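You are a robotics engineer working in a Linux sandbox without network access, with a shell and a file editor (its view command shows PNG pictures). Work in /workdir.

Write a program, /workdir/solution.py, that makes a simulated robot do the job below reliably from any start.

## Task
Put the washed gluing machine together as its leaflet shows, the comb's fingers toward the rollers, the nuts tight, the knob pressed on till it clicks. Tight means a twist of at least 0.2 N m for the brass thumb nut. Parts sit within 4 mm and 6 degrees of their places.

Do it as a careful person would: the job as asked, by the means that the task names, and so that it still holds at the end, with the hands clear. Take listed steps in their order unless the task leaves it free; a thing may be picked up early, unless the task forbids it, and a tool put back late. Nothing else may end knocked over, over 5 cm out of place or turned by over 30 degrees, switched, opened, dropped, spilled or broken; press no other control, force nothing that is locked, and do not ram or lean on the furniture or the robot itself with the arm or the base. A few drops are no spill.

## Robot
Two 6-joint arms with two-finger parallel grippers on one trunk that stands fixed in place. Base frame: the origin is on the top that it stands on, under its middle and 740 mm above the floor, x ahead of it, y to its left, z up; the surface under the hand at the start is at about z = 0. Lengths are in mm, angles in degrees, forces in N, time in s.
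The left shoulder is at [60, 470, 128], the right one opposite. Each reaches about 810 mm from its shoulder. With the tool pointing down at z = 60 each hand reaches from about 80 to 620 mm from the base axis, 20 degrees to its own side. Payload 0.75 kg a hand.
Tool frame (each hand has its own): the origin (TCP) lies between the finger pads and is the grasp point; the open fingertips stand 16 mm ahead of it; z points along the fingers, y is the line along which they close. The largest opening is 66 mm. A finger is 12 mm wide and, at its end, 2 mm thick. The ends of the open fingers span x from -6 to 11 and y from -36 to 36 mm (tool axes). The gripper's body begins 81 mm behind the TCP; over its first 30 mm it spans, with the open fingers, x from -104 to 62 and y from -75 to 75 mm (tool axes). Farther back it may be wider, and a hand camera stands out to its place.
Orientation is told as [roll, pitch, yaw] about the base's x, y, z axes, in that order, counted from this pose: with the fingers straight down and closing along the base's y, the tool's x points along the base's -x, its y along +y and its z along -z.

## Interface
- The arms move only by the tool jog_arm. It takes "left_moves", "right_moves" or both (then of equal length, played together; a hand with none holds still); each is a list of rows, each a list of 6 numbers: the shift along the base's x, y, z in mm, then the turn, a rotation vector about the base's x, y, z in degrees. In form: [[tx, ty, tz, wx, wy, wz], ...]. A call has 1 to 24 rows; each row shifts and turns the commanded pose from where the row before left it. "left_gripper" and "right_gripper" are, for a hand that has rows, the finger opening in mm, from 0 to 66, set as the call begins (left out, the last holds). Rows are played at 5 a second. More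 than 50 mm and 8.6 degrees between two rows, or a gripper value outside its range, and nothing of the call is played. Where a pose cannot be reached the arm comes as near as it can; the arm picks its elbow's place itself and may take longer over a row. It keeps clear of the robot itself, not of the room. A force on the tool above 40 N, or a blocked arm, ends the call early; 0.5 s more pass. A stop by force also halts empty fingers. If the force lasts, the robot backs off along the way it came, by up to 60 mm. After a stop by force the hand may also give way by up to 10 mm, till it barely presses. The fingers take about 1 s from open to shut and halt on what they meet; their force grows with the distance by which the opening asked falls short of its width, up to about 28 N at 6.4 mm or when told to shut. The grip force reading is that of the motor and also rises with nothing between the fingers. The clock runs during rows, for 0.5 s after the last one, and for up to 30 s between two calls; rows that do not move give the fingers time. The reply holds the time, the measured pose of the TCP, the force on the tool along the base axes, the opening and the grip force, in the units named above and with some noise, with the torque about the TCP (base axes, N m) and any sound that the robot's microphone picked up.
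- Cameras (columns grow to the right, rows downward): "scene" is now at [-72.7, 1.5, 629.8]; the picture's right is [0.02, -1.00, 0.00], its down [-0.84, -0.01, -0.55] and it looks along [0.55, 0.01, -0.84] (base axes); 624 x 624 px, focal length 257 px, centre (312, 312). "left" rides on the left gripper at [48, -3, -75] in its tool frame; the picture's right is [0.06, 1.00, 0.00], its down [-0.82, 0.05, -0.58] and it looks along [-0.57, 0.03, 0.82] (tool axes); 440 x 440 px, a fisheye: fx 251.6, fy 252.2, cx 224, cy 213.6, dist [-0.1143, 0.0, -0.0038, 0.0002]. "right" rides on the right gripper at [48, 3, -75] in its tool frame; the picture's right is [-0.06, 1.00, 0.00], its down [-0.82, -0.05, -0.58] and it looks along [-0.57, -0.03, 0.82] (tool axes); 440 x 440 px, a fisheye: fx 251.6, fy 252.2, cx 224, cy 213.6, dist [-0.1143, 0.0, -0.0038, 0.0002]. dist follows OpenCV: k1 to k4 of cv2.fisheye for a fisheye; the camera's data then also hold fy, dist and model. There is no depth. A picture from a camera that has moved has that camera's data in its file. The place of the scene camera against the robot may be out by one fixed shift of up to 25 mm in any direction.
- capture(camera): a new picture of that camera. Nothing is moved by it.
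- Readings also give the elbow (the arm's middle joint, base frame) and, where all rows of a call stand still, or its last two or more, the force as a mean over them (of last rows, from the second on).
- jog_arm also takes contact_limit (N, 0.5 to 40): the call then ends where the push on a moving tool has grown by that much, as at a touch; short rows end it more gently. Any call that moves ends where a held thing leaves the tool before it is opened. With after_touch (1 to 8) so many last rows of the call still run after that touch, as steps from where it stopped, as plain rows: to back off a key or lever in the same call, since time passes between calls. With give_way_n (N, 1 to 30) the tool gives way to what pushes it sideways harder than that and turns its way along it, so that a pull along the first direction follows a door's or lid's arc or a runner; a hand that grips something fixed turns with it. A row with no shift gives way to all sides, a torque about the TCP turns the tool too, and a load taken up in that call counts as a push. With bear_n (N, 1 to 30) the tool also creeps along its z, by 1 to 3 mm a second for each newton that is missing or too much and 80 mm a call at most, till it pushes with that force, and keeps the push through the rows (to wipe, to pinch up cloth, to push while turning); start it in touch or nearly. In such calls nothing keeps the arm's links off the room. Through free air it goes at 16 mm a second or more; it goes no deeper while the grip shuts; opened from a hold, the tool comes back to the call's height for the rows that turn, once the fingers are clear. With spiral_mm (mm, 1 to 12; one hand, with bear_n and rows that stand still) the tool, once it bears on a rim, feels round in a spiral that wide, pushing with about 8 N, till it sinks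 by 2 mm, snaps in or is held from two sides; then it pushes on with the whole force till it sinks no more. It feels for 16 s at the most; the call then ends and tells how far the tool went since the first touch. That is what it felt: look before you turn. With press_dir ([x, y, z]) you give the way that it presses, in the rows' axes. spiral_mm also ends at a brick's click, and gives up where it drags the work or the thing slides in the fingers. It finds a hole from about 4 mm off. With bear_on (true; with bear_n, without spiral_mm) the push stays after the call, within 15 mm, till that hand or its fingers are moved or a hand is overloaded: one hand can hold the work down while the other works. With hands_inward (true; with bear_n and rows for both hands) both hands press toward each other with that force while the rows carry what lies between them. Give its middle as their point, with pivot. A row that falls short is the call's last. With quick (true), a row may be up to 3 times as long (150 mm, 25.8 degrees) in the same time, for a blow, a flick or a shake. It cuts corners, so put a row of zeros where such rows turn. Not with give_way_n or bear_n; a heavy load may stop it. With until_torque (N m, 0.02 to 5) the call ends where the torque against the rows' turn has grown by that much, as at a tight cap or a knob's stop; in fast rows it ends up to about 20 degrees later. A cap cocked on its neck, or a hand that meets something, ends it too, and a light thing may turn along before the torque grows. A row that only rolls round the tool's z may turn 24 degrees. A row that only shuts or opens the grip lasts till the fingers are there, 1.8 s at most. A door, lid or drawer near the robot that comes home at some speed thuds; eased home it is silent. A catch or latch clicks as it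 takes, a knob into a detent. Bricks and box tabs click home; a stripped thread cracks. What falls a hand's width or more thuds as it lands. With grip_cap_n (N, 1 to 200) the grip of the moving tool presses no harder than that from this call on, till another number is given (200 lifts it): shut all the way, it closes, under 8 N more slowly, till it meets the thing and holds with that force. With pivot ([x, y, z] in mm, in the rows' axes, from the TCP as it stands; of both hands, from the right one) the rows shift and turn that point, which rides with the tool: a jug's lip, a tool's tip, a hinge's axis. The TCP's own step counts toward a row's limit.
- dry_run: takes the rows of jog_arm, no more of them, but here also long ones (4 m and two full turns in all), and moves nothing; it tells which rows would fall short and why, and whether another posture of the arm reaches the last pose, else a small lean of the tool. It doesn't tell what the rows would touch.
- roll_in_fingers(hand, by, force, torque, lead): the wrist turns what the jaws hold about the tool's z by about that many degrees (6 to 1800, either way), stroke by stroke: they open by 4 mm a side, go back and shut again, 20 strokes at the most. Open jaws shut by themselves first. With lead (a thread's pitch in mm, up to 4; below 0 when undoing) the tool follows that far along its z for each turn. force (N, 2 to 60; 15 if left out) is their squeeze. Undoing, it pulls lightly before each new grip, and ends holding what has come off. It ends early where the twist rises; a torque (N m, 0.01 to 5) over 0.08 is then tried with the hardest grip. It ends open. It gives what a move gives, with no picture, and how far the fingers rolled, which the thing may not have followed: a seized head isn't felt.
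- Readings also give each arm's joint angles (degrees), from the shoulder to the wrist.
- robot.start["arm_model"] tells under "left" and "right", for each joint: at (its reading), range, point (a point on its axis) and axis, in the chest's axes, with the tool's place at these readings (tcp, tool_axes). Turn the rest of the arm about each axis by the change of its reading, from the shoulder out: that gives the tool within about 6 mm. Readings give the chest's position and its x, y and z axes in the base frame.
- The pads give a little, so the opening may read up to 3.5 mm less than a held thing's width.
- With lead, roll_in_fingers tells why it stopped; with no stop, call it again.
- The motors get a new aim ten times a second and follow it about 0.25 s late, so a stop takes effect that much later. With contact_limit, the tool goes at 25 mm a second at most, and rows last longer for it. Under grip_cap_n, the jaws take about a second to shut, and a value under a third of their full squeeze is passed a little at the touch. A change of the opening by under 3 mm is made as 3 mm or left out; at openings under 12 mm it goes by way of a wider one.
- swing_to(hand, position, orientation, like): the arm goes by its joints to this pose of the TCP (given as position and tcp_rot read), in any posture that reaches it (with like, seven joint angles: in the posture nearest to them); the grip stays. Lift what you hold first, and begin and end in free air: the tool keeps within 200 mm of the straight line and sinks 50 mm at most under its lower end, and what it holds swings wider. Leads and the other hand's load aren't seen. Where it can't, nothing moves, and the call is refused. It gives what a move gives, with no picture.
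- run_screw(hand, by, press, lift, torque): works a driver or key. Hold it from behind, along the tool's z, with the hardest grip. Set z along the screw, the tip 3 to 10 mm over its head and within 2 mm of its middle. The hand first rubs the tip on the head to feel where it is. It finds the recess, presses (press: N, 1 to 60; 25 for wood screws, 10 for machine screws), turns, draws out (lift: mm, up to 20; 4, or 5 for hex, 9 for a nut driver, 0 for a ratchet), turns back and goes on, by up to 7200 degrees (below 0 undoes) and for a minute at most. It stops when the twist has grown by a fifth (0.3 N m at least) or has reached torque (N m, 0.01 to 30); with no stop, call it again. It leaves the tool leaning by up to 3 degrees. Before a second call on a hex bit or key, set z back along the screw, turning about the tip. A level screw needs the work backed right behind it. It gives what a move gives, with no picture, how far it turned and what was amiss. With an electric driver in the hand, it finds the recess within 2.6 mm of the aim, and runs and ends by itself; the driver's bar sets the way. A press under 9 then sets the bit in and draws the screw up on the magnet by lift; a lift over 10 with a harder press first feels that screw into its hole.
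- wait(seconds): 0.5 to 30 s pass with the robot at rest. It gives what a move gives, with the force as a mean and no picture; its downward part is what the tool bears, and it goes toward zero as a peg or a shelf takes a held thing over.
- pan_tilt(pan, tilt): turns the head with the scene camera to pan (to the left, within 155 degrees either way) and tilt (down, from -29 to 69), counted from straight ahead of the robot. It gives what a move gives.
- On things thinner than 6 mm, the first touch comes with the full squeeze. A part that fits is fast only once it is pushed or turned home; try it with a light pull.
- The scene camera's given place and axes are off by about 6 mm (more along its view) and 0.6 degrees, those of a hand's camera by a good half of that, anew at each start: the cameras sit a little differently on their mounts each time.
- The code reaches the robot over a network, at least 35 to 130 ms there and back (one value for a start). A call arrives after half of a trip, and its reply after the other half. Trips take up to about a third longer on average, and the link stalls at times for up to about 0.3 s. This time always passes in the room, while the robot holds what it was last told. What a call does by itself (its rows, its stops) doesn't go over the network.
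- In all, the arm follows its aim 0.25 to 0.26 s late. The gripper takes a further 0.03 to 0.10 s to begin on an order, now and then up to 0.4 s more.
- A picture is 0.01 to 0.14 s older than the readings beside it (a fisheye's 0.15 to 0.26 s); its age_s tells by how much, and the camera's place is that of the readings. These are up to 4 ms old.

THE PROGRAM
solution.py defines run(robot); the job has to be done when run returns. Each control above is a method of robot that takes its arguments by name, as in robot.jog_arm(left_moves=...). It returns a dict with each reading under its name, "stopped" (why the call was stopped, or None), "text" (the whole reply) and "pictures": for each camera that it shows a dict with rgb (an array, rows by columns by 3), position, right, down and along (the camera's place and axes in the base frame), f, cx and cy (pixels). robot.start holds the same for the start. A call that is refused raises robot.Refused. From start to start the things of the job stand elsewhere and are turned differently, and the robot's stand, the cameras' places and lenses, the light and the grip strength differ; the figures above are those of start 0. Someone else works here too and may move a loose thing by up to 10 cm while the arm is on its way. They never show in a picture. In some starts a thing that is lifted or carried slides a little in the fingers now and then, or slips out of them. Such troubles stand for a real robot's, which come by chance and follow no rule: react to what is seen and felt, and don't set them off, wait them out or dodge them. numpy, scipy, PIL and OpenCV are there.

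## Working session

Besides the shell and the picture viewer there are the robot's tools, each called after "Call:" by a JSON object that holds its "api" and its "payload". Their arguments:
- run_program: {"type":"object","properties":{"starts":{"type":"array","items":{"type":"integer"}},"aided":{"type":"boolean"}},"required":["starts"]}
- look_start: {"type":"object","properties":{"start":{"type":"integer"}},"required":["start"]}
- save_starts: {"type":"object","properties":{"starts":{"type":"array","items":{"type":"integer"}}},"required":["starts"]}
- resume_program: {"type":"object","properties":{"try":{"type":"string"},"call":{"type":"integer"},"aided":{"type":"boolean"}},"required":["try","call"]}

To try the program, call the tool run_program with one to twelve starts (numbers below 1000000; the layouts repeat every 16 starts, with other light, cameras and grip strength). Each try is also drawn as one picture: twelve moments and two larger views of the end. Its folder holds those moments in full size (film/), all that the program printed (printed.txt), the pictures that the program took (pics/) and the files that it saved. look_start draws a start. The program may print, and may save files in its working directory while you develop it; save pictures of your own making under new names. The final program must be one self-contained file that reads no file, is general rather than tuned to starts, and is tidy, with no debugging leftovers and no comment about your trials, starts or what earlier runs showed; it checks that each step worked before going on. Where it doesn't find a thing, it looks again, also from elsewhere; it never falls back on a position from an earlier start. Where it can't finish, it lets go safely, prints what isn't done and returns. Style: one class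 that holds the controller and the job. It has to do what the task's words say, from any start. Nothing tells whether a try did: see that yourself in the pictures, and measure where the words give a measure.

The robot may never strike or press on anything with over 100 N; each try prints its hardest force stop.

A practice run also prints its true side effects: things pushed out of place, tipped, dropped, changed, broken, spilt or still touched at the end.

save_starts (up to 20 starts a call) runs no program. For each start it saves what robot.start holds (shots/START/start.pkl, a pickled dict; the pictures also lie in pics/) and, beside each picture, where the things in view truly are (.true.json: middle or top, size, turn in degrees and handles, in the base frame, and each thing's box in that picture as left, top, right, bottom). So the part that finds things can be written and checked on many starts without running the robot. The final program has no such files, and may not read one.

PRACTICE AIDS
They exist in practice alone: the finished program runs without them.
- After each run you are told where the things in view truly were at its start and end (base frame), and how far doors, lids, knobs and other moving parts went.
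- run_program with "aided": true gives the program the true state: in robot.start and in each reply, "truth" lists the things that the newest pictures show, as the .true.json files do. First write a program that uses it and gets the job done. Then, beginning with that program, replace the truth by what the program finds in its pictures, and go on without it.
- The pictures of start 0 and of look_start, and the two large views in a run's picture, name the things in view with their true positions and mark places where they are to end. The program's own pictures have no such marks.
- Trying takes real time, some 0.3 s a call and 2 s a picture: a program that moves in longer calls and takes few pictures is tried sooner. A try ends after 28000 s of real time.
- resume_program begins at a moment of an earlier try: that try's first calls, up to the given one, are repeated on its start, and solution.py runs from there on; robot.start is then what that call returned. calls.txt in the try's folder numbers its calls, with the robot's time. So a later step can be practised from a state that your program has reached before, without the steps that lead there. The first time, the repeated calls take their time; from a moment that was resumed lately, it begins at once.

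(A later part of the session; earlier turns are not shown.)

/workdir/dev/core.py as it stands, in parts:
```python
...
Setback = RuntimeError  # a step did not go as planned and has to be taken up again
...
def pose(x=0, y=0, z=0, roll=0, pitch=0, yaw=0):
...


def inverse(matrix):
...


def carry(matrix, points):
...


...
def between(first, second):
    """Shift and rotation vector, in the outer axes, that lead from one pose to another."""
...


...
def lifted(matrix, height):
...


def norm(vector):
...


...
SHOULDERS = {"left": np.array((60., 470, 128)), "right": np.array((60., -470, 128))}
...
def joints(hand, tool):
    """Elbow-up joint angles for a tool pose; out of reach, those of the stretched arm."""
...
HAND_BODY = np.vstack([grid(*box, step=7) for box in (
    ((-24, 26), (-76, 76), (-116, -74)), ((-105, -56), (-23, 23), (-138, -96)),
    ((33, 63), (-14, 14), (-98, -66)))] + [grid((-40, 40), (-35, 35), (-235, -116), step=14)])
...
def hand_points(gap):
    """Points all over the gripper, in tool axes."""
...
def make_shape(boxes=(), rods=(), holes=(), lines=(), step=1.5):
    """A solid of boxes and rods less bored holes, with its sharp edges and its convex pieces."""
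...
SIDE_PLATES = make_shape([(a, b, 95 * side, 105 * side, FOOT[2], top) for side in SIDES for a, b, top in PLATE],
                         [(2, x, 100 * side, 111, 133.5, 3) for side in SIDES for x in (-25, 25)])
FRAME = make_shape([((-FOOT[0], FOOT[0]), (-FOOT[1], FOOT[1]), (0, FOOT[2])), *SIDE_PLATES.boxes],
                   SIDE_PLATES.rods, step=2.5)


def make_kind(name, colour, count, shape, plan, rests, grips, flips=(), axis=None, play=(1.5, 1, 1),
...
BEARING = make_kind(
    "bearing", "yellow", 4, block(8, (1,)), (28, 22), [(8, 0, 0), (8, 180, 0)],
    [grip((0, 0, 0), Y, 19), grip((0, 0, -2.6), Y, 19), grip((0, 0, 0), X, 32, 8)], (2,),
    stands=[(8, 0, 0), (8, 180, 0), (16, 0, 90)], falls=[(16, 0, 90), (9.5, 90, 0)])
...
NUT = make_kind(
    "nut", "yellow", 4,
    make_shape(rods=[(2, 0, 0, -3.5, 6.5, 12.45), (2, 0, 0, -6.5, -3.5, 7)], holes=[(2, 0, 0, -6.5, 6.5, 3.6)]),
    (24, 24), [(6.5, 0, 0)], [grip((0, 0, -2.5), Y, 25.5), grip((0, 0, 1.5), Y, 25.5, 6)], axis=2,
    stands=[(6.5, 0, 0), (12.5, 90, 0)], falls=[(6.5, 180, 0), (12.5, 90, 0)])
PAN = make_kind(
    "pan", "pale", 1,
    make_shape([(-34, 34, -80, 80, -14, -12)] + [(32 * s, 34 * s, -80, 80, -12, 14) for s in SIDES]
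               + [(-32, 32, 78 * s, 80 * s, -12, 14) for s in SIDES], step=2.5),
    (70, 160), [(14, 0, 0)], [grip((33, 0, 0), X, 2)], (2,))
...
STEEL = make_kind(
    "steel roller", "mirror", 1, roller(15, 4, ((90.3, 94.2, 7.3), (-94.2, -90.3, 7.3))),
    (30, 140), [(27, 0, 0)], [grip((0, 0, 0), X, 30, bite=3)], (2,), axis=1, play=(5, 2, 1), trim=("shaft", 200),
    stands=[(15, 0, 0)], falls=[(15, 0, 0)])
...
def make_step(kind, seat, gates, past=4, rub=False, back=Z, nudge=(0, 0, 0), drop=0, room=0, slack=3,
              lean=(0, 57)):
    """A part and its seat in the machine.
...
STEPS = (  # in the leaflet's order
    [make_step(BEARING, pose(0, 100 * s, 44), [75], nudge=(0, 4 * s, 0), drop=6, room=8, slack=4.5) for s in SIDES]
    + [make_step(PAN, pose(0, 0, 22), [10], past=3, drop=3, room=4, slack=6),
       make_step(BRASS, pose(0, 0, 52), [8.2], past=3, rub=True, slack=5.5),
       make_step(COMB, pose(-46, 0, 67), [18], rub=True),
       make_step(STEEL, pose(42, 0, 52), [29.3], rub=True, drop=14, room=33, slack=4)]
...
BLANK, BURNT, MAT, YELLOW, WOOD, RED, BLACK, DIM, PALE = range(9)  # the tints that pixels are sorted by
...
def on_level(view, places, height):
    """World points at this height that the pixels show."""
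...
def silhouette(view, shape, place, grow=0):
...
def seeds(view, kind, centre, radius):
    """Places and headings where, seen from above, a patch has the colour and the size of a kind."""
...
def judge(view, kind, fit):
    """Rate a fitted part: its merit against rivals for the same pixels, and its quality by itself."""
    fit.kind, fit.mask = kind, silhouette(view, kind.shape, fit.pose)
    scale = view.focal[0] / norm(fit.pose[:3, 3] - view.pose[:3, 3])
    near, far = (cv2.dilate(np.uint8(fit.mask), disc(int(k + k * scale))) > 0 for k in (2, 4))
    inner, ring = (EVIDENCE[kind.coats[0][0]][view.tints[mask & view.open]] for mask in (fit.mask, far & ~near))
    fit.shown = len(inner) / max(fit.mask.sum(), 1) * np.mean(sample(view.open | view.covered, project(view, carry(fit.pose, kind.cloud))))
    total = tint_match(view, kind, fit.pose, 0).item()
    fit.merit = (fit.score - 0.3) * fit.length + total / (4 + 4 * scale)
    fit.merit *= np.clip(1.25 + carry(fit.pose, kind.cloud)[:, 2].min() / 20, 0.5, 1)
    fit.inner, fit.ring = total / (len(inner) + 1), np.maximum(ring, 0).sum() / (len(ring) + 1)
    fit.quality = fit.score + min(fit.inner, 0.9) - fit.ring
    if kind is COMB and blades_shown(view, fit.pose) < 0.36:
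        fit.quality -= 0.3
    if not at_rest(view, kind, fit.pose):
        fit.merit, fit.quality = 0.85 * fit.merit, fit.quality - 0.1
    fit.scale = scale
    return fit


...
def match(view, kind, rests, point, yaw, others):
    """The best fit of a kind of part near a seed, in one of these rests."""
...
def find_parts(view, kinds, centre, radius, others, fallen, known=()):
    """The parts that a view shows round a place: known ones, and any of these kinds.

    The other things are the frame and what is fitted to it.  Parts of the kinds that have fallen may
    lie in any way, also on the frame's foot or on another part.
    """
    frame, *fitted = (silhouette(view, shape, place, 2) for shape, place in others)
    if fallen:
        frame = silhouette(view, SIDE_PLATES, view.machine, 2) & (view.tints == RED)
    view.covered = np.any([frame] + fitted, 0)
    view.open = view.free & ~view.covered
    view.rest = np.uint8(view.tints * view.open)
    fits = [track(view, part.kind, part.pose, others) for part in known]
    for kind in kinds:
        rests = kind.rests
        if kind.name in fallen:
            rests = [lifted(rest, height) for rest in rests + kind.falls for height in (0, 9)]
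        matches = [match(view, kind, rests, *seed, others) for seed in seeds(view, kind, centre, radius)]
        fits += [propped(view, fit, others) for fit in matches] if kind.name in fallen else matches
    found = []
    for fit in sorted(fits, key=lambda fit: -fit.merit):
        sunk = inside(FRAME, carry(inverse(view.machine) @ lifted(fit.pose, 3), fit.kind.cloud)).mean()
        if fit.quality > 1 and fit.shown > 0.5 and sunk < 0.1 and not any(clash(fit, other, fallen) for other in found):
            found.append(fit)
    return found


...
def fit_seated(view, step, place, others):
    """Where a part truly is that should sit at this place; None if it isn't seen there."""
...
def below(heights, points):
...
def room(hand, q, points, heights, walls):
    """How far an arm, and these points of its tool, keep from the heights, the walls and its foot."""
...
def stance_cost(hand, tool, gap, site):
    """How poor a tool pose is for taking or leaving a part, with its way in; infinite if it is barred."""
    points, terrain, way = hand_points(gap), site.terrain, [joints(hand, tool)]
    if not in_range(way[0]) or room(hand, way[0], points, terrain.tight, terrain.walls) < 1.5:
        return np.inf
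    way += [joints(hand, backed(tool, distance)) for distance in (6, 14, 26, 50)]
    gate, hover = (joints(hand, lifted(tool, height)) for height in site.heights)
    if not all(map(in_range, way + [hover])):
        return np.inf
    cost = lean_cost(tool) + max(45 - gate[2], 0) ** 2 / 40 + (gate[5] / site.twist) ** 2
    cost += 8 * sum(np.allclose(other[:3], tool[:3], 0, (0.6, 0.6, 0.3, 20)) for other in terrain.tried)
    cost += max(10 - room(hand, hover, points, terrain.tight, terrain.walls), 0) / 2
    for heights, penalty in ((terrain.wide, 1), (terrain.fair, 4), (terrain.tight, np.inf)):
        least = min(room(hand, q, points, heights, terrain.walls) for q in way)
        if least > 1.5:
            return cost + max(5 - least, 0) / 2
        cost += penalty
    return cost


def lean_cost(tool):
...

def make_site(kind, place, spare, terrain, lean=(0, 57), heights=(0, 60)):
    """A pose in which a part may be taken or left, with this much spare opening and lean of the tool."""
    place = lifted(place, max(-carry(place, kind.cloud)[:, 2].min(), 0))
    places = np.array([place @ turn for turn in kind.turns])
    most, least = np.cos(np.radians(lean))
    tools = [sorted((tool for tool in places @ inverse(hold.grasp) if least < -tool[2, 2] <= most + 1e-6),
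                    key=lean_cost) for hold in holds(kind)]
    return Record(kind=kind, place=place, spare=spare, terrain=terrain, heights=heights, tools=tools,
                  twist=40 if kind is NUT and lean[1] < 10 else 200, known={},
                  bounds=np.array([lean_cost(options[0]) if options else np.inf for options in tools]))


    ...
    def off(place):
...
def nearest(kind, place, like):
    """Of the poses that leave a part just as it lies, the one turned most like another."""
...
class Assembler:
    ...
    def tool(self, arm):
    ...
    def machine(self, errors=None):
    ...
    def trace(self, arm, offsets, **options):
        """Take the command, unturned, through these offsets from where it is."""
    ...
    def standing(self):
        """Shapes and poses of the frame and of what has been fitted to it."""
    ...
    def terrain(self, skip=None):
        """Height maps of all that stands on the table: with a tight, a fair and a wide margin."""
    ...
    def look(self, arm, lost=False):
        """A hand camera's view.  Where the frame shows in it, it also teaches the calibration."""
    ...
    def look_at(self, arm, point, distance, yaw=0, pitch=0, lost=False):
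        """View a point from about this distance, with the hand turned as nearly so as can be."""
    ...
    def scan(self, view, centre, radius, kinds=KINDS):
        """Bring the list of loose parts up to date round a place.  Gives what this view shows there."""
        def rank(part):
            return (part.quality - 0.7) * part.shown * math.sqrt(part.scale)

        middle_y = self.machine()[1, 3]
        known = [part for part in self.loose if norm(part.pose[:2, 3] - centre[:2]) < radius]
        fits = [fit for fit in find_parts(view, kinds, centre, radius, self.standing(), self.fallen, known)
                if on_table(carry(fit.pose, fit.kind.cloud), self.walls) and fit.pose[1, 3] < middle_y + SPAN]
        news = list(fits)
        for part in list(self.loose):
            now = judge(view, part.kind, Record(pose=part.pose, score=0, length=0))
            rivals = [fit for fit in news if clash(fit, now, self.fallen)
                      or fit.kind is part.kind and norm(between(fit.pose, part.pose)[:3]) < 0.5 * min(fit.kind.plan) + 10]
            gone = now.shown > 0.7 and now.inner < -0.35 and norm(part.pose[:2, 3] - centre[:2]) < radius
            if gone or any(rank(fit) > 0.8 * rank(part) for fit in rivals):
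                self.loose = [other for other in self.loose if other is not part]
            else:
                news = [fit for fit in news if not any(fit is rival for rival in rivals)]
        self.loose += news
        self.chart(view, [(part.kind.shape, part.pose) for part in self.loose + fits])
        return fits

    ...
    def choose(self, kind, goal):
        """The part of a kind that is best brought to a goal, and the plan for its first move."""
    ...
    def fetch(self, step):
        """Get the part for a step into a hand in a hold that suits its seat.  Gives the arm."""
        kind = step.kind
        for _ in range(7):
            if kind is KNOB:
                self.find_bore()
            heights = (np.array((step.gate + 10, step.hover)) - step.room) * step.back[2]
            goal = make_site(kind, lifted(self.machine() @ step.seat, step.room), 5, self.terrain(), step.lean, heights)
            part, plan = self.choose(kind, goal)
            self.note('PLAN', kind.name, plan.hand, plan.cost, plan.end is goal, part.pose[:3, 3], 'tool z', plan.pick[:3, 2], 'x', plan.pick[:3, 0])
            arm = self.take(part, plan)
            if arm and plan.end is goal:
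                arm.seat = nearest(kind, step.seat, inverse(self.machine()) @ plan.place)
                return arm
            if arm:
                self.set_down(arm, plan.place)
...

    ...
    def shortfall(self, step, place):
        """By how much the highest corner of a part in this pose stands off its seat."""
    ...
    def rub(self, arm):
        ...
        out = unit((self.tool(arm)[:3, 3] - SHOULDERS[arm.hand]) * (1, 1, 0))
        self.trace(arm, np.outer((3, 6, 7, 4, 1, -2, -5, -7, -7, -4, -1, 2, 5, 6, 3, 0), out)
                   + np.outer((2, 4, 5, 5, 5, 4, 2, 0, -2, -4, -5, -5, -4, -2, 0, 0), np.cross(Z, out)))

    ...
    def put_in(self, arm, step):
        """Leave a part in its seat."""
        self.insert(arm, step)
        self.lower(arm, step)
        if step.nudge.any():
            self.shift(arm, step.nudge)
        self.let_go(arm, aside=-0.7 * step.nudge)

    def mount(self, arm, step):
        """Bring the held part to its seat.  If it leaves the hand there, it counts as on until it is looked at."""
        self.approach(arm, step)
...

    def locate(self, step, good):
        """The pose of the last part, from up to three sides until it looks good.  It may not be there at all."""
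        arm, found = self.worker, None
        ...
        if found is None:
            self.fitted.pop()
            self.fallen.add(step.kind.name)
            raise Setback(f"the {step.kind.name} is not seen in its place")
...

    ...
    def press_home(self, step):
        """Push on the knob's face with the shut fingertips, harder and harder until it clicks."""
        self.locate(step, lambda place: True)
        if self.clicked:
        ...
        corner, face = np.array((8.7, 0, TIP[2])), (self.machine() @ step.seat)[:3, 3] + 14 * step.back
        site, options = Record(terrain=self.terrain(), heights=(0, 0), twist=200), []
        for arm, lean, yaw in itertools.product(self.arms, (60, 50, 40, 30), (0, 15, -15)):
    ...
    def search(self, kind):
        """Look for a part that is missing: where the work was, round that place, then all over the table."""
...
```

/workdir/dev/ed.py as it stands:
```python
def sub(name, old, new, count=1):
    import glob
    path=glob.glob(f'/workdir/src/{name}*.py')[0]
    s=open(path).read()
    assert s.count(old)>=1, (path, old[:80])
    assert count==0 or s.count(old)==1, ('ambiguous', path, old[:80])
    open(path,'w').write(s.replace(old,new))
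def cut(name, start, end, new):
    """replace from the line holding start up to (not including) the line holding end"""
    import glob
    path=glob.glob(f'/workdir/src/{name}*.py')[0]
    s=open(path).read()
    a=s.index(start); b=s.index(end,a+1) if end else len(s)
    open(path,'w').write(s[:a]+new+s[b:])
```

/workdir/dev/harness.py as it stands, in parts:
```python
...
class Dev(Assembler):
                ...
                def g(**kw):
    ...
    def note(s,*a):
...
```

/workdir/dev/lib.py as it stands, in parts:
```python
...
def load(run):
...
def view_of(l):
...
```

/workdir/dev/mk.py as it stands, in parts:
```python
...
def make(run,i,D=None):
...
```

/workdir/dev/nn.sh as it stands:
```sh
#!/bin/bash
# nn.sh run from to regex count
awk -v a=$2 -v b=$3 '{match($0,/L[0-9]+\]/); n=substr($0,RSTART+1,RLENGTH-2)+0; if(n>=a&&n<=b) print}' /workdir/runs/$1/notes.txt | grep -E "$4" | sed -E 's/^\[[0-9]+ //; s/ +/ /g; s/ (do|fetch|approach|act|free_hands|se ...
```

```bash
cd /workdir/dev; ./nn.sh 042_start74 66 150 "PECK|LOW|STOP|DONE|CHECK" 26 150 | sed 's/stopped in.*limit//'; python v.py 042_start88 "[8,9,10,47,48,49,50,51]" 1 4 "(0,380,0,440)"; python - <<'EOF'
from lib import *
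D=load('042_start88')
for i,l in enumerate(D['log'][:100]):
    for n,T,q in l.get('found',[]):
        if n=='pan': print(i,T[:3,3].round(),T[:3,1],'%.2f'%q)
print([ (i,t['centre'],t['yaw'] if 'yaw' in t else t.keys()) for i,l in enumerate(D['log'][:100]) for t in l['truth'] or [] if 'pan' in t['name']][:2])
EOF
```

```text
449s L66] CHECK [ 0.06 -1.29 0.27 -0.12 -0.81 0.04] 0.75
449s L66] DONE 5 call 200 wall 559
486s L72] PECK False [0.00 0.00 0.00] [-0.61 0.40 19.58 -2.10 -0.15 -0.29] short -5.61 [2.1, -2.6, -0.5]
488s L73] LOW [ 0.53 0.34 15.17 -3.76 -0.41 -0.21] short 22.52 [2.2, -0.6, 1.7]
490s L74] LOW [ 0.65 -0.09 13.91 -3.93 -0.14 -0.03] short 21.6 [2.5, 0.3, 10.8]
494s L74] STOP  at 45 N (the reading
577s L84] PECK False [0.00 0.00 0.00] [-0.68 -0.81 24.34 -0.54 0.09 -0.65] short -3.89 [0.4, -1.6, -0.3]
580s L84] STOP  at 46 N (the readings
660s L94] PECK False [0.00 0.00 0.00] [-0.51 0.57 20.56 -1.72 -0.05 -0.31] short -5.38 [0.9, -3.1, -0.1]
662s L95] LOW [ 0.73 -0.51 16.18 -2.62 -0.13 -0.12] short 21.29 [2.1, -0.5, 2.9]
664s L96] LOW [ 0.76 -0.06 15.58 -2.76 0.12 -0.01] short 20.97 [1.6, 3.0, 10.6]
667s L96] STOP  at 40 N (the readings
745s L106] PECK False [0.00 0.00 0.00] [-0.65 0.62 23.29 -2.68 -0.42 -0.95] short -0.78 [-1.0, 2.9, 1.3]
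748s L106] STOP  at 40 N (the reading
830s L116] PECK False [0.00 0.00 0.00] [ 0.44 -1.59 21.60 -4.72 0.16 -0.35] short 1.53 [0.9, -1.5, -0.5]
833s L116] STOP  at 40 N (the readings
917s L127] PECK False [0.00 0.00 0.00] [-0.51 -2.67 23.16 -4.82 -0.20 -0.30] short 3.29 [0.8, -1.0, 0.2]
921s L127] STOP  at 40 N (the reading
1000s L137] PECK False [0.00 0.00 0.00] [-0.09 -2.46 21.76 -3.31 0.04 -0.09] short -1.06 [1.2, -2.0, -0.5]
1004s L137] STOP  at 42 N (the reading
1084s L147] PECK False [0.00 0.00 0.00] [ 2.21 0.20 24.77 0.54 0.17 -0.53] short -3.48 [0.5, -2.3, -0.2]
1087s L147] STOP  at 49 N (the readings
8 [345.00  40.00  13.00] [-0.00  1.00 -0.01] 1.52
13 [346.00  40.00  13.00] [ 0.00  1.00 -0.02] 1.34
15 [346.00  40.00  14.00] [ 0.01  1.00 -0.00] 1.16
20 [348.00  42.00  13.00] [-0.01  1.00  0.00] 1.19
23 [347.00  41.00  13.00] [-0.01  1.00  0.00] 1.05
24 [348.00  41.00  13.00] [-0.01  1.00 -0.00] 1.28
[]
```

View /tmp/a.png

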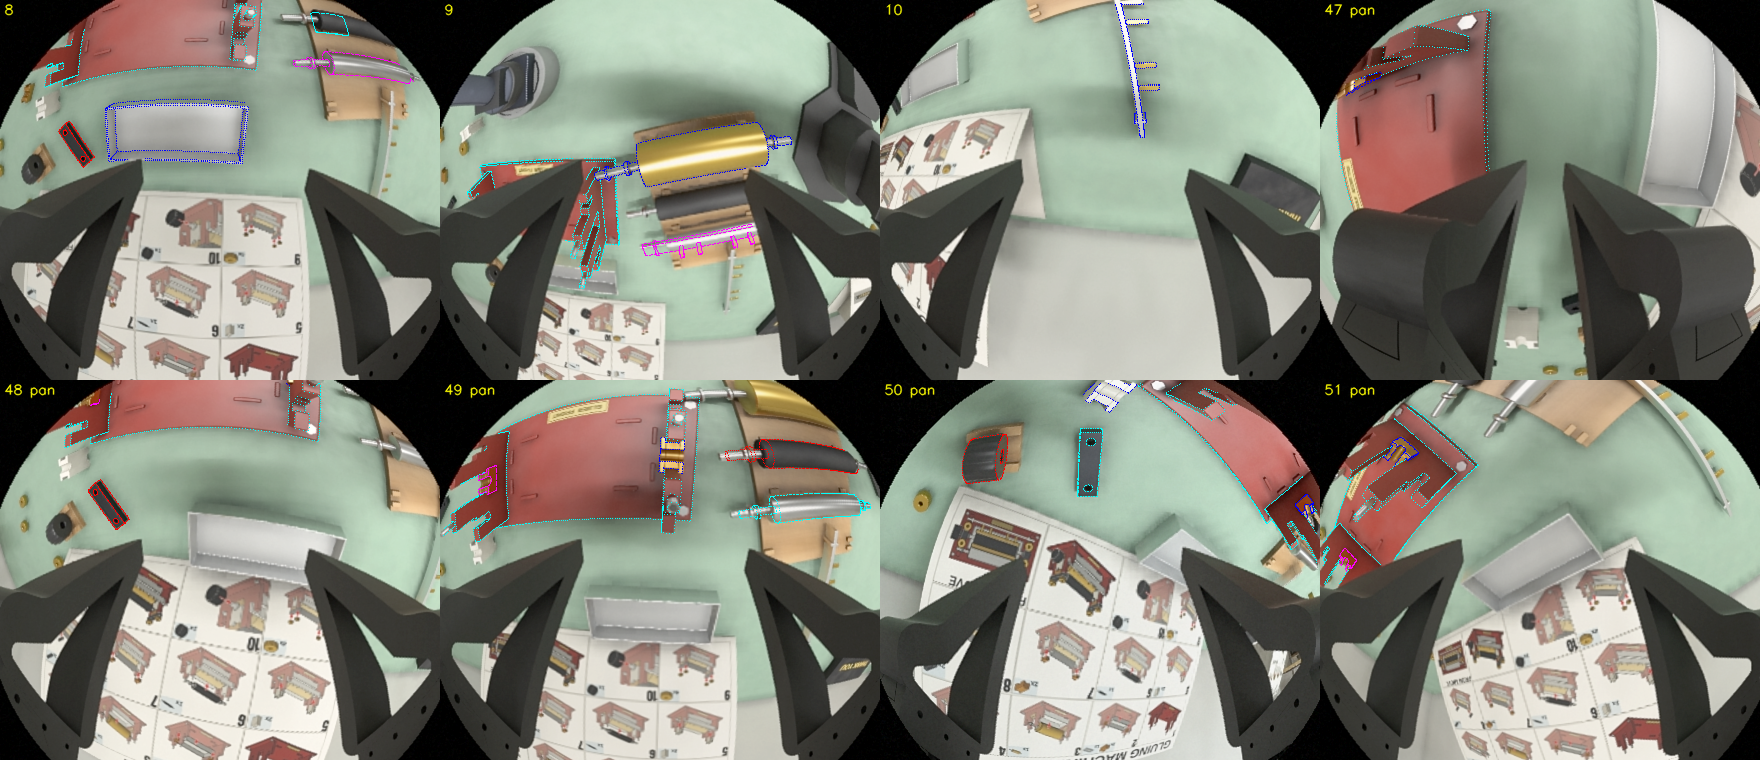

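```bash
cd /workdir/dev; cat > t2.py <<'EOF'
from mk import *
run='042_start88'; D=load(run); kind=PAN
for i in (48,49,51,55):
    a,arm,l,D=make(run,i,D); v=view_of(l); v.walls=a.walls
    F=find_parts(v,[kind],l['centre'],l['radius'],a.standing(),set())
    print(i,l['centre'].round(),l['radius'])
    for p,yaw in seeds(v,kind,l['centre'],l['radius']):
        f=match(v,kind,kind.rests,p,yaw,a.standing())
        print('    ',p.round(),f.pose[:3,3].round(),f.pose[:2,1].round(2),'s%.2f in%.2f ring%.2f q%.2f m%.0f sh%.2f'%(f.score,f.inner,f.ring,f.quality,f.merit,f.shown),any(norm(g.pose[:3,3]-f.pose[:3,3])<1 for g in F), below(a.walls,f.pose[:3,3]))
EOF
python t2.py
```

```text
48 [345.00  40.00   0.00] 160
     [401.00  90.00  14.00] [405.00  92.00  17.00] [ 0.01 -1.00] s0.36 in0.92 ring0.27 q0.89 m889 sh0.71 False 43.0
     [443.00  26.00  14.00] [457.00  27.00  13.00] [-0.97  0.23] s0.17 in0.84 ring0.58 q0.42 m732 sh1.00 False -10.0
     [445.00 122.00  14.00] [451.00 116.00  14.00] [-0.99 -0.17] s0.18 in0.78 ring0.59 q0.37 m683 sh0.84 False -2.8
49 [250.00  95.00   0.00] 160
     [408.00  91.00  14.00] [416.00  92.00  15.00] [0.02 1.00] s0.32 in0.88 ring0.35 q0.85 m831 sh1.00 False 32.0
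51 [345.00 150.00   0.00] 160
     [401.00  84.00  14.00] [407.00  93.00  15.00] [-0.01 -1.00] s0.29 in0.84 ring0.34 q0.80 m922 sh1.00 False 41.0
     [445.00 138.00  14.00] [451.00 129.00  14.00] [-1.00 -0.01] s0.23 in0.88 ring0.49 q0.62 m840 sh0.99 False -2.0
     [437.00  28.00  14.00] [421.00  46.00  14.00] [-0.59  0.81] s0.16 in0.76 ring0.53 q0.39 m571 sh1.00 False 27.0
     [383.00  20.00  14.00] [376.00  27.00  14.00] [-0.83 -0.56] s0.14 in0.51 ring0.37 q0.28 m293 sh0.45 False 72.0
55 [330.00  90.00  10.00] 180.0
     [406.00  88.00  14.00] [408.00  92.00  16.00] [-0.01  1.00] s0.35 in0.90 ring0.34 q0.81 m1003 sh0.98 False 40.0
     [444.00  26.00  14.00] [464.00  19.00  15.00] [-0.90  0.44] s0.23 in0.78 ring0.67 q0.34 m590 sh0.90 False -17.0
     [446.00 130.00  14.00] [456.00 130.00  15.00] [-0.99  0.13] s0.22 in0.81 ring0.54 q0.49 m751 sh1.00 False -7.0
     [446.00 168.00  14.00] [446.00 150.00  13.00] [-0.85 -0.53] s0.14 in0.78 ring0.61 q0.31 m746 sh1.00 False 4.0
```

```bash
cd /workdir/dev; cat > r_check.py <<'EOF'
import re,glob,sys,numpy as np,collections
np.set_printoptions(precision=1,suppress=True,linewidth=170)
R=collections.defaultdict(list); P=[]
for d in sorted(sum((glob.glob(f'/workdir/runs/{p}_*') for p in sys.argv[1:]),[])):
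    k=None; first=True
    for line in open(d+'/notes.txt'):
        if m:=re.search(r'===== (\d+) (.*)',line): k=(int(m[1]),m[2]); first=True
        if m:=re.search(r'CHECK \[(.*)\] (\S+)',line):
            v=np.array(m[1].split()+[m[2]],float)
            if first: R[k].append((v,d[-7:]))
            first=False
        if k and k[0]==2 and (m:=re.search(r'PECK \w+ \[.*?\] \[(.*?)\] short (\S+)',line)): P.append(np.array(m[1].split()+[m[2]],float))
for k in sorted(R):
    A=np.array([v for v,_ in R[k]]); n=np.linalg.norm(A[:,:3],axis=1)
    print(k,len(A),'mean',A.mean(0),'sd',A.std(0),'dist top',np.sort(n)[-4:],'short top',np.sort(A[:,6])[-4:])
P=np.array(P); print(P.mean(0),P.std(0),np.sort(P[:,2]))
EOF
python r_check.py 037 040 042; ./nn.sh 042_start74 148 175 "PLAN|PECK|LOW|DONE" 8 150
```

```text
(0, 'bearing') 24 mean [-0.   0.2  0.5 -0.1 -0.   0.   0.6] sd [0.2 0.3 2.2 0.4 0.3 0.5 2.3] dist top [ 1.2  1.2  1.9 10.8] short top [ 0.9  1.2  1.3 10.9]
(1, 'bearing') 24 mean [ 0.  -0.6  0.3  0.1 -0.2  0.   0.5] sd [0.2 0.2 0.7 0.6 0.3 0.3 0.8] dist top [1.5 1.5 1.5 1.6] short top [1.2 1.5 1.7 1.7]
(2, 'pan') 23 mean [ 0.5 -0.1  0.5 -0.1 -0.7 -0.   1.4] sd [0.4 1.  0.7 0.4 0.3 0.3 0.9] dist top [1.6 1.6 2.  4.1] short top [2.2 2.4 2.4 4.4]
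(3, 'brass roller') 23 mean [ 0.7 -0.7 -0.3 -0.1 -0.  -0.   0.4] sd [0.4 1.1 0.6 0.4 0.  0.3 1.1] dist top [2.  2.1 2.1 2.1] short top [1.4 1.5 2.  3.4]
(4, 'comb') 21 mean [-0.4 -0.4  0.3  0.  -0.2  0.1  0.8] sd [0.4 0.6 0.5 0.3 0.6 0.2 0.7] dist top [1.3 1.6 1.6 1.7] short top [1.9 2.  2.2 2.2]
(5, 'steel roller') 21 mean [ 1.  -1.  -1.5  0.1  0.  -0.1 -0.9] sd [0.4 0.8 0.6 0.5 0.  0.4 0.7] dist top [2.7 2.7 2.8 3.2] short top [-0.1  0.1  0.3  0.3]
(6, 'spacer') 21 mean [-0.2  0.3  1.5 -0.  -0.   0.1  1.6] sd [0.4 0.3 0.8 0.3 0.5 0.2 0.9] dist top [2.5 2.6 3.  3.2] short top [2.7 2.8 3.1 3.3]
(7, 'spacer') 21 mean [-0.3 -0.4  1.5 -0.1 -0.  -0.1  1.7] sd [0.2 0.3 0.7 0.5 0.4 0.3 0.8] dist top [2.4 2.5 2.7 3.1] short top [2.5 2.6 2.9 3.4]
(8, 'rubber roller') 21 mean [ 0.8 -0.5 -1.1 -0.1  0.  -0.1 -0.6] sd [0.4 0.7 0.5 0.3 0.  0.3 0.7] dist top [2.1 2.3 2.4 2.4] short top [-0.   0.3  0.8  0.8]
(9, 'bearing') 20 mean [-0.  -0.1  0.9 -0.1 -0.1 -0.1  1. ] sd [0.4 0.4 1.2 0.7 0.4 0.3 1.2] dist top [2.2 3.  3.4 4.1] short top [2.4 3.  3.5 4.1]
(10, 'bearing') 20 mean [ 0.4  0.   0.9 -0.2 -0.  -0.   1.1] sd [0.3 0.4 0.8 0.8 0.4 0.3 0.8] dist top [1.6 2.  2.9 2.9] short top [1.7 2.2 3.  3.1]
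(11, 'cap bar') 20 mean [ 0.2  0.1  0.3 -0.1 -0.5  0.   0.8] sd [0.4 0.3 0.8 0.3 0.7 0.5 0.8] dist top [1.3 1.6 1.6 2.2] short top [1.7 2.  2.1 2.4]
(12, 'cap bar') 19 mean [ 0.8 -0.  -0.1  0.2 -0.8 -0.1  0.4] sd [0.5 0.4 1.  0.4 0.6 0.2 0.9] dist top [1.6 2.  2.7 2.8] short top [0.9 1.2 2.3 2.9]
(17, 'knob') 18 mean [ 0.1 -0.5 -0.8  0.8  0.   0.2  1. ] sd [0.7 2.6 1.9 1.2 0.  0.5 2.5] dist top [3.7 3.9 6.2 8.5] short top [2.2 2.3 5.2 8.3]
[ 0.4 -0.7  5.  -0.4 -0.2 -0.  -3.8] [0.9 1.6 1.1 0.9 0.5 0.3 1.9] [3.2 3.2 3.5 3.6 3.7 3.7 3.9 3.9 4.5 4.5 4.5 4.6 4.7 4.7 4.8 4.8 4.9 5.1 5.2 5.4 5.5 5.5 5.6 5.8 6.  6.  6.1 6.3 6.3 6.5 6.9 7.1]
1120s L151] PLAN steel roller left 20.32 True [275.60 195.85 29.29] tool z [-0.24 0.58 -0.78] x [0.11 0.81 0.57]
1164s L157] PECK False [0.00 0.00 0.00] [-0.29 0.56 23.81 0.46 -0.11 -0.47] short -4.6 [3.1, -3.9, 0.6]
1166s L158] LOW [-0.02 -0.80 19.26 -0.41 -0.28 -0.03] short 20.06 [2.1, -5.9, 3.0]
1168s L159] LOW [-0.15 -2.03 18.47 -0.92 -0.39 -0.11] short 20.28 [6.2, -10.4, 9.0]
1202s L163] PLAN steel roller left 20.79 True [275.41 197.90 28.10] tool z [-0.24 0.57 -0.78] x [0.10 0.82 0.57]
1249s L169] PECK False [0.00 0.00 0.00] [ 0.03 0.15 21.89 -0.34 0.39 -0.40] short -6.75 [2.2, -2.2, -1.1]
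1251s L170] LOW [ 0.51 -0.59 17.46 -0.73 0.17 -0.27] short 18.89 [1.0, -1.6, 2.3]
1263s L171] DONE 6 call 561 wall 1430
```

```bash
cd /workdir/dev; grep -E "SETBACK|PLAN" ../runs/042_start79/notes.txt | tail -19 | sed -E 's/^\[[0-9]+ //; s/ +/ /g; s/ do:.*//' | cut -c1-120; for s in 78 85; do grep -B3 -A1 "robot's body" ../runs/042_start$s/notes.txt | cut -c1-330 | grep -vE "=====|refit|scan" | head -8; done
```

```text
1104s L161] PLAN nut right 18.09 False [ 300.30 -380.21 6.35] tool z [ 0.01 -0.01 -1.00] x [-1.00 0.00 -0.01]
1130s L164] SETBACK the nut slipped out of the right hand
1136s L165] PLAN nut left 2.77 True [155.47 0.41 5.87] tool z [-0.05 -0.02 -1.00] x [ 0.86 0.50 -0.05]
1333s L180] PLAN nut right 2.64 True [ 530.22 -321.37 6.24] tool z [-0.00 0.00 -1.00] x [-0.50 0.87 0.00]
1526s L195] PLAN nut right 162.8 False [231.29 -29.83 19.49] tool z [ 0.37 0.11 -0.92] x [ 0.93 -0.12 0.36]
1532s L196] SETBACK no nut is seen within reach
1543s L197] SETBACK no nut is seen within reach
1550s L198] SETBACK no nut is seen within reach
1561s L200] PLAN nut right 27.81 False [206.75 -53.13 53.71] tool z [-0.27 0.03 -0.96] x [ 0.96 -0.00 -0.27]
1577s L201] PLAN nut right 5.18 False [232.88 -32.44 20.43] tool z [ 0.31 -0.03 -0.95] x [-0.95 0.10 -0.31]
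1596s L202] PLAN nut right 4.04 False [216.81 -25.21 34.70] tool z [ 0.35 -0.10 -0.93] x [-0.94 0.02 -0.35]
1622s L204] SETBACK the fingers did not close on the nut
1627s L205] SETBACK no nut is seen within reach
1638s L207] PLAN nut right 27.82 False [205.54 -23.48 55.54] tool z [-0.24 -0.02 -0.97] x [ 0.97 0.05 -0.24]
1655s L208] SETBACK no nut is seen within reach
1844s L237] PLAN nut right 28.44 False [200.90 -38.07 64.80] tool z [-0.27 0.07 -0.96] x [ 0.96 0.07 -0.26]
1854s L238] SETBACK no nut is seen within reach
2034s L266] PLAN nut right 3.53 True [ 240.09 -452.21 6.15] tool z [ 0.00 0.00 -1.00] x [-1.00 0.00 -0.00]
2197s L280] PLAN knob right 8.07 True [ 458.22 -224.27 28.87] tool z [-0.00 0.47 -0.88] x [ 0.00 -0.88 -0.47]
[758 1387s L175] PLAN nut right 22.44 False [ 149.29 -356.40    6.04] tool z [-0.31  0.00 -0.95] x [-0.95 -0.00  0.31]
[761 1397s L176] TEXT [-2.84  2.71  1.86  1.85 -3.20 -2.43] ["right hand out of reach, approached as far as the arm can: row 5 (row 5: the arm would meet the robot's body; short by 5.0 mm and 0.0 degrees)"]
[761 1397s L176] SETBACK the right arm was halted: it would meet the robot's body do:2023 fetch:1697 take:1625 grab:1584 glide:1282 follow:1275 play:2149 play:1254
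[363 759s L113] PLAN bearing right 19.81 False [ 152.13 -365.53    7.48] tool z [-0.31  0.03 -0.95] x [-0.94  0.11  0.31]
[367 775s L114] TEXT [ 0.50  5.33  0.98  1.02 -4.58 -1.20] ["right hand out of reach, approached as far as the arm can: row 4 (row 4: the arm would meet the robot's body; short by 5.0 mm and 0.0 degrees)"]
[367 775s L114] SETBACK the right arm was halted: it would meet the robot's body do:2023 fetch:1697 take:1625 grab:1584 glide:1282 follow:1275 play:2149 play:1254
--
[454 996s L150] PLAN bearing right 23.23 False [ 151.85 -366.17    6.74] tool z [-0.31  0.02 -0.95] x [ 0.95 -0.11 -0.31]
[459 1020s L151] TEXT [ 0.39  2.35  1.82  1.17 -3.09 -0.36] ["right hand out of reach, approached as far as the arm can: row 3 (row 3: the arm would meet the robot's body; short by 6.0 mm and 0.0 degrees)"]
[459 1020s L151] SETBACK the right arm was halted: it would meet the robot's body do:2023 fetch:1697 take:1625 grab:1584 glide:1282 follow:1275 play:2149 play:1254
```

```bash
cd /workdir/dev; python v.py 042_start79 "[194,196,198,200,202,204,207,237]" 1 4 "(0,340,0,440)"; python - <<'EOF'
from lib import *
D=load('042_start79')
for i in (164,165,196,197,198,199,200):
    l=D['log'][i]; print(i,l.get('centre',np.zeros(3)).round(),[(T[:3,3].round().tolist(),round(q,2)) for n,T,q in l.get('found',[]) if n=='nut'],'|',[T[:3,3].round().tolist() for n,T in l['things'] if n=='nut'])
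EOF
```

```text
164 [0.00 0.00 0.00] [] | [[530.0, -321.0, 6.0]]
165 [156.00  -1.00   0.00] [([155.0, 0.0, 6.0], np.float64(1.67)), ([231.0, -30.0, 19.0], np.float64(1.24))] | [[530.0, -321.0, 6.0]]
196 [231.00 -30.00  19.00] [] | [[231.0, -30.0, 19.0]]
197 [231.00 -30.00   0.00] [([233.0, -31.0, 20.0], np.float64(1.12)), ([236.0, -56.0, 20.0], np.float64(1.08))] | []
198 [233.00 -31.00   0.00] [([236.0, -31.0, 21.0], np.float64(1.21)), ([234.0, -60.0, 20.0], np.float64(1.13))] | [[236.0, -56.0, 20.0]]
199 [234.00 -60.00   0.00] [([233.0, -32.0, 20.0], np.float64(1.19))] | [[236.0, -31.0, 21.0]]
200 [139.00  -5.00   0.00] [([207.0, -53.0, 54.0], np.float64(1.13))] | [[233.0, -32.0, 20.0]]
```

View /tmp/a.png

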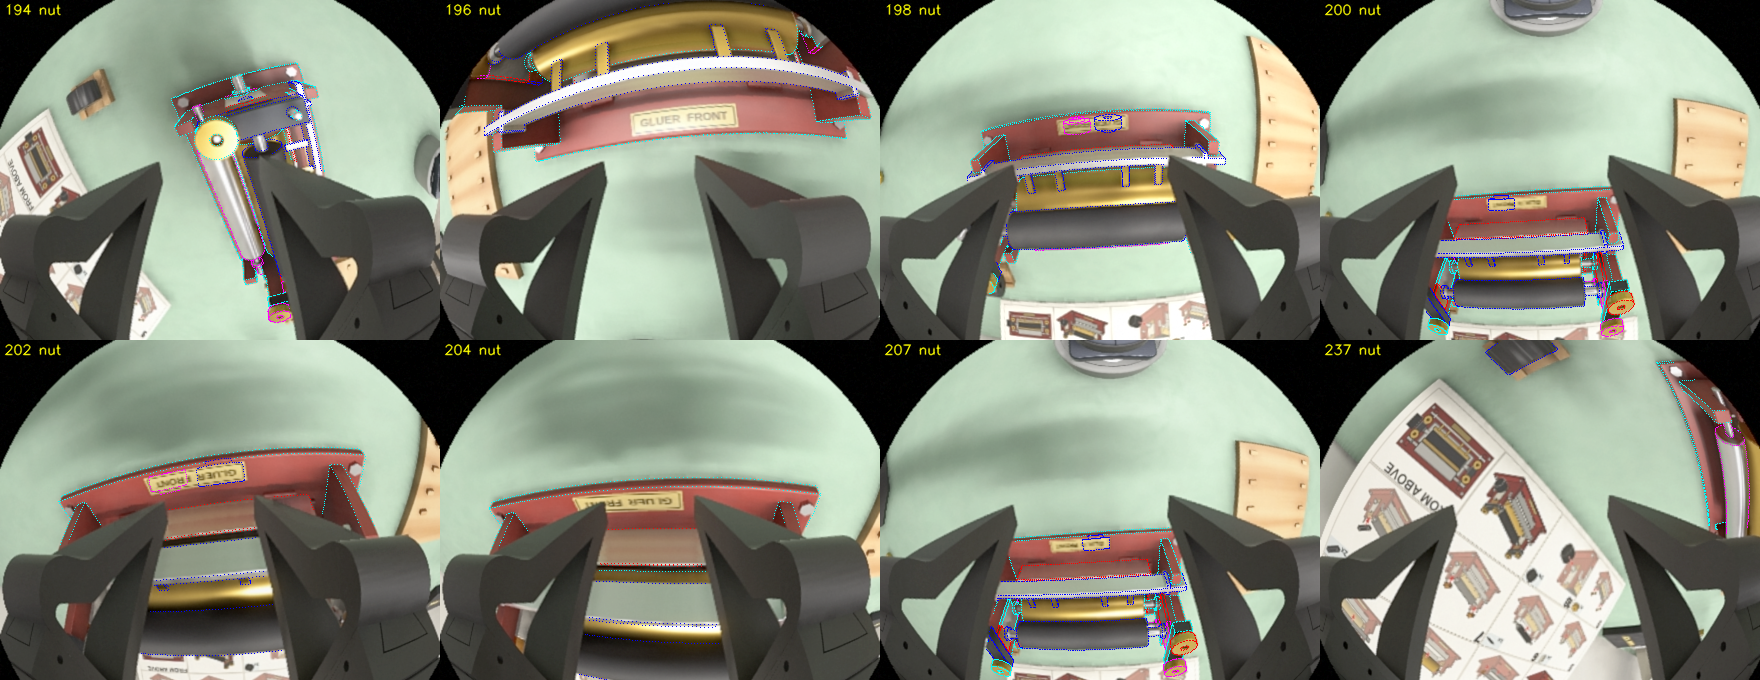

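```bash
cd /workdir/dev; cat > t4.py <<'EOF'
from lib import *
import re
rows=[]
for d in sorted(glob.glob('/workdir/runs/04[0-2]_*')+glob.glob('/workdir/runs/037_*')):
    L=pickle.load(open(d+'/log.pkl','rb'))['log']; txt=open(d+'/notes.txt').read()
    bad={int(m) for m in re.findall(r"L(\d+)\] TEXT.*robot's body",txt)}
    for i,l in enumerate(L):
        T=l['tool']; 
        if T[2,3]>90: continue
        q=joints(l['hand'],T); P=carry(T,hand_points(l['gap']))-SHOULDERS[l['hand']]; r=norm(P[:,:2]); k=r.argmin()
        if r.min()<125 or i in bad: rows.append((r.min(),P[k,2]+128,q[1],q[2],q[4],norm(T[:2,3]-SHOULDERS[l['hand']][:2]),T[2,3],i in bad,d[-7:],i))
for r in sorted(rows):
    if r[7] or r[0]<100: print(*[int(x) for x in r[:7]],*r[7:])
EOF
python t4.py
```

```text
85 156 -11 134 75 123 73 False start12 136
86 156 -11 134 75 123 73 False start76 178
88 145 -16 136 67 141 70 False start78 180
89 153 -10 134 70 153 72 False start52 115
89 125 0 136 74 155 61 True start14 310
90 154 -10 134 71 152 73 False start88 41
90 162 -11 133 72 153 81 False start72 43
90 143 -21 138 63 154 76 False start74 242
91 260 -18 141 30 259 89 False start74 50
91 148 -16 136 61 168 72 False start12 255
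91 130 -14 138 56 168 54 False start12 257
92 190 -8 149 42 247 61 False start15 162
93 116 -3 137 63 133 34 False start12 135
94 125 -7 146 54 215 58 False start10 32
94 116 -3 137 64 133 33 False start76 177
94 113 1 138 71 179 61 True start14 121
94 151 -13 135 64 169 72 False start72 68
94 151 -16 135 62 169 75 False start14 191
95 142 -15 136 59 172 67 False start12 253
95 168 -19 138 60 159 70 False start52 194
95 143 -18 137 64 156 74 False start74 244
95 196 -10 133 71 151 74 True start85 151
95 105 -8 140 55 150 32 False start78 179
95 114 -3 137 59 160 34 False start52 114
95 152 -10 140 49 174 36 False start12 254
95 142 -19 137 63 157 74 False start52 196
95 109 2 138 72 181 63 True start14 391
96 141 -4 134 71 155 64 False start73 84
96 116 -3 137 60 159 36 False start72 42
96 136 -14 137 57 174 61 False start12 256
96 189 -16 135 59 178 75 False start78 104
97 151 -10 133 69 157 72 False start88 39
97 151 -18 141 54 167 57 False start15 152
98 170 -20 138 59 166 75 False start15 150
98 169 -13 138 60 192 75 False _start2 84
98 128 2 135 75 172 67 True start14 152
98 108 4 137 71 180 57 True start14 254
98 151 -9 133 69 162 71 False start52 113
98 272 -17 141 41 213 62 False start69 52
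98 171 0 149 39 257 37 False start15 163
99 114 -2 136 60 161 33 False start88 40
99 151 -10 133 68 160 72 False start56 42
99 102 -11 141 51 161 34 False start74 243
99 148 -9 140 54 195 54 False _start2 85
100 160 0 140 68 188 60 True start12 279
103 155 -10 133 72 150 75 True start85 114
104 94 8 137 69 188 46 True start14 360
105 95 8 137 68 189 44 True start14 118
107 105 7 135 71 186 53 True start14 117
108 114 5 134 74 185 64 True start14 281
109 124 3 133 75 185 74 True start14 124
110 103 8 135 73 187 57 True start14 359
112 150 -8 132 70 158 70 True start78 176
113 111 4 134 67 147 33 True start69 145
213 194 10 111 50 337 71 True start14 228
414 140 40 66 75 473 70 True start14 309
```

```bash
cd /workdir/dev; cat > p5.py <<'EOF'
from ed import *
sub('20','''                   SIDE_PLATES.rods, step=2.5)
''','''                   SIDE_PLATES.rods, step=2.5)
LABEL = make_shape([(-65, -51, -32, 32, 7, 8)])  # on the foot, and of much the same colour as brass
''')
sub('20','make_step(PAN, pose(0, 0, 22), [10], past=3, drop=3, room=4, slack=6)','make_step(PAN, pose(0, 0, 22), [10], past=3, drop=1, room=4, slack=3)')
sub('35','''        frame = silhouette(view, SIDE_PLATES, view.machine, 2) & (view.tints == RED)
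    view.covered = np.any([frame] + fitted, 0)
''','''        frame = (silhouette(view, SIDE_PLATES, view.machine, 2) & (view.tints == RED)
                 | silhouette(view, LABEL, view.machine, 2))
    view.covered = np.any([frame, view.walled] + fitted, 0)
''')
sub('35','''        fit.merit, fit.quality = 0.85 * fit.merit, fit.quality - 0.1
''','''        fit.merit *= 0.85
        fit.quality -= 0.1 + max(lowest - 18, 0) / max(kind.plan)
''')
sub('35','''    fit.merit *= np.clip(1.25 + carry(fit.pose, kind.cloud)[:, 2].min() / 20, 0.5, 1)
''','''    lowest = carry(fit.pose, kind.cloud)[:, 2].min()
    fit.merit *= np.clip(1.25 + lowest / 20, 0.5, 1)
''')
sub('50','''        middle_y = self.machine()[1, 3]
        known =''','''        middle_y = self.machine()[1, 3]
        view.walled = below(self.walls, on_level(view, np.indices(view.free.shape[::-1]).T, 0)) < 0
        known =''')
# the hand's body at the height where the part is let go
sub('45','''    cost = lean_cost(tool) + max(45''','''    if room(hand, joints(hand, lifted(tool, -site.sink)), HAND_BODY, terrain.tight, terrain.walls) < 1.5:
        return np.inf
    cost = lean_cost(tool) + max(45''')
sub('45','''    cost += 8 * sum(np.allclose''','''    cost += max(way[0][2] + way[0][4] - 195, 0) / 2  # the hand folds back toward the shoulder
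    cost += 8 * sum(np.allclose''')
sub('45','''heights=(0, 60)):
    """A pose in which a part may be taken or left, with this much spare opening and lean of the tool."""''','''heights=(0, 60), sink=0):
    """A pose in which a part may be taken or left, with this much spare opening and lean of the tool.

    The hand has to work at two heights above it too, and its body needs room to sink so far.
    """''')
sub('45','heights=heights, tools=tools,','heights=heights, sink=sink, tools=tools,')
sub('60','''            goal = make_site(kind, lifted(self.machine() @ step.seat, step.room), 5, self.terrain(), step.lean, heights)
''','''            goal = make_site(kind, lifted(self.machine() @ step.seat, step.room), 5, self.terrain(),
                             step.lean, heights, step.room - step.drop)
''')
sub('60','heights=(0, 0), twist=200)','heights=(0, 0), sink=0, twist=200)')
sub('60','''                arm.seat = nearest(kind, step.seat, inverse(self.machine()) @ plan.place)
''','''                arm.seat = nearest(kind, step.seat, inverse(self.machine()) @ plan.place)
                arm.stance = plan.place @ inverse(plan.hold.grasp)
''')
sub('60','''(arm, step)
        finally:
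            self.fitted += [step] * (arm.held is None)

    def locate''','''(arm, step)
        except Setback:
            self.tried += [arm.stance] * (arm.held is not None)
            raise
        finally:
            self.fitted += [step] * (arm.held is None)

    def locate''')
sub('60','''        self.trace(arm, np.outer((3, 6''','''        soft = math.sin(math.radians(min(arm.aim[2], 90))) ** 2  # a stretched arm is stiff along its length
        self.trace(arm, np.outer((3, 6''')
sub('60','2, 5, 6, 3, 0), out)','2, 5, 6, 3, 0), soft * out)')
cut('60','    def locate','        self.fitted.pop()\n        try:','''    def locate(self, step, enough):
        """The pose of the last part and how far it is off.  Unless a view shows it near enough to its place,
        the middle one of three views counts.  It may not be there at all."""
        arm, found = self.worker, []
        stances = [None] * (max(step.kind.plan) < 100) + [(210, 0, -15), (170, 60, -25), (170, -60, -25)]
        for stance in stances[:3]:
            view = self.look_at(arm, (self.machine() @ step.seat)[:3, 3], *stance) if stance else self.look(arm)
            place = self.machine() @ arm.seat
            if view and (seen := fit_seated(view, step, place, self.standing()[:-1])) is not None:
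                miss = between(place, seen)
                found.append((seen, max(norm(miss[:3]), 0.8 * norm(miss[3:]), abs(self.shortfall(step, seen)))))
                self.note('CHECK', between(place, seen), self.shortfall(step, seen))
                if found[-1][1] < enough:
                    return found[-1]
        if not found:
            self.fitted.pop()
            self.fallen.add(step.kind.name)
            raise Setback(f"the {step.kind.name} is not seen in its place")
        return sorted(found, key=lambda pair: pair[1])[(len(found) - 1) // 2]

    def inspect(self, step):
        """See that the last part sits well in its place; if not, take it out and put it in again."""
        arm, (found, error) = self.worker, self.locate(step, 3.2)
        if error < 4:
            return
''')
sub('60','self.locate(step, lambda place: True)','self.locate(step, np.inf)')
EOF
python p5.py; python - <<'EOF'
import re
s=open('/workdir/dev/mk.py').read()
s+='''
def viewed(a,l):
    v=view_of(l); v.walled=below(a.walls, on_level(v, np.indices(v.free.shape[::-1]).T, 0)) < 0; return v
'''
open('/workdir/dev/mk.py','w').write(s)
EOF
sed -i 's/v=view_of(l); v.walls=a.walls/v=viewed(a,l)/' t2.py; python t2.py; cat > t5.py <<'EOF'
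from mk import *
D=load('042_start79')
for i in (165,197,198,200,207):
    a,arm,l,D=make('042_start79',i,D); v=viewed(a,l)
    print(i,[(f.kind.name,f.pose[:3,3].round(),round(f.quality,2)) for f in find_parts(v,[NUT,BEARING],l['centre'],l['radius'],a.standing(),{'nut','bearing'})])
D=load('042_start74'); a,arm,l,D=make('042_start74',66,D); step=STEPS[5]; a.fitted=STEPS[:5]
heights = (np.array((step.gate + 10, step.hover)) - step.room) * step.back[2]
for sink in (0,19):
    goal = make_site(STEEL, lifted(a.machine() @ step.seat, step.room), 5, a.terrain(), step.lean, heights, sink)
    part,plan=a.choose(STEEL,goal); print(sink,plan.hand,plan.cost,plan.end is goal,plan.pick[:3,2],plan.place[:3,3])
EOF
python t5.py
```

```text
48 [345.00  40.00   0.00] 160
     [399.00  90.00  14.00] [405.00  92.00  16.00] [-0.01  1.00] s0.36 in1.00 ring0.06 q1.10 m803 sh0.63 True 43.0
     [445.00  52.00  14.00] [448.00  65.00  13.00] [-0.98 -0.17] s0.19 in0.93 ring0.56 q0.53 m457 sh0.54 False -1.0
     [443.00 104.00  14.00] [452.00 103.00  14.00] [-1.00 -0.04] s0.21 in1.00 ring0.50 q0.61 m454 sh0.49 False -5.0
49 [250.00  95.00   0.00] 160
     [404.00  91.00  14.00] [416.00  92.00  15.00] [0.02 1.00] s0.32 in1.00 ring0.09 q1.13 m672 sh0.71 True 32.0
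51 [345.00 150.00   0.00] 160
     [401.00  84.00  14.00] [407.00  93.00  16.00] [0.01 1.00] s0.29 in0.91 ring0.10 q1.09 m821 sh0.83 True 41.0
     [443.00 138.00  14.00] [451.00 131.00  14.00] [-1.00 -0.04] s0.19 in0.99 ring0.34 q0.75 m466 sh0.52 False -2.0
     [443.00  28.00  14.00] [444.00  60.00  14.00] [-0.99  0.16] s0.18 in0.81 ring0.55 q0.44 m346 sh0.55 False 4.0
55 [330.00  90.00  10.00] 180.0
     [400.00  88.00  14.00] [408.00  92.00  16.00] [-0.01  1.00] s0.35 in0.99 ring0.08 q1.07 m884 sh0.78 True 40.0
     [404.00 152.00  14.00] [408.00 125.00  17.00] [-0.03 -1.00] s0.24 in0.90 ring0.26 q0.88 m789 sh0.57 False 41.575195
     [402.00  24.00  14.00] [410.00  53.00  15.00] [-0.06  1.00] s0.16 in0.91 ring0.25 q0.81 m672 sh0.61 False 38.0
     [444.00 144.00  14.00] [453.00 139.00  16.00] [-1.00 -0.02] s0.28 in0.99 ring0.35 q0.83 m492 sh0.52 False -4.0
165 [('nut', array([155.00,   0.00,   6.00]), np.float64(1.67))]
197 []
198 []
200 []
207 []
0 left 18.739283108148864 True [ 0.04 -0.57 -0.82] [ 339.70 -147.29   85.00]
19 left 18.739283108148864 True [ 0.04 -0.57 -0.82] [ 339.70 -147.29   85.00]
```

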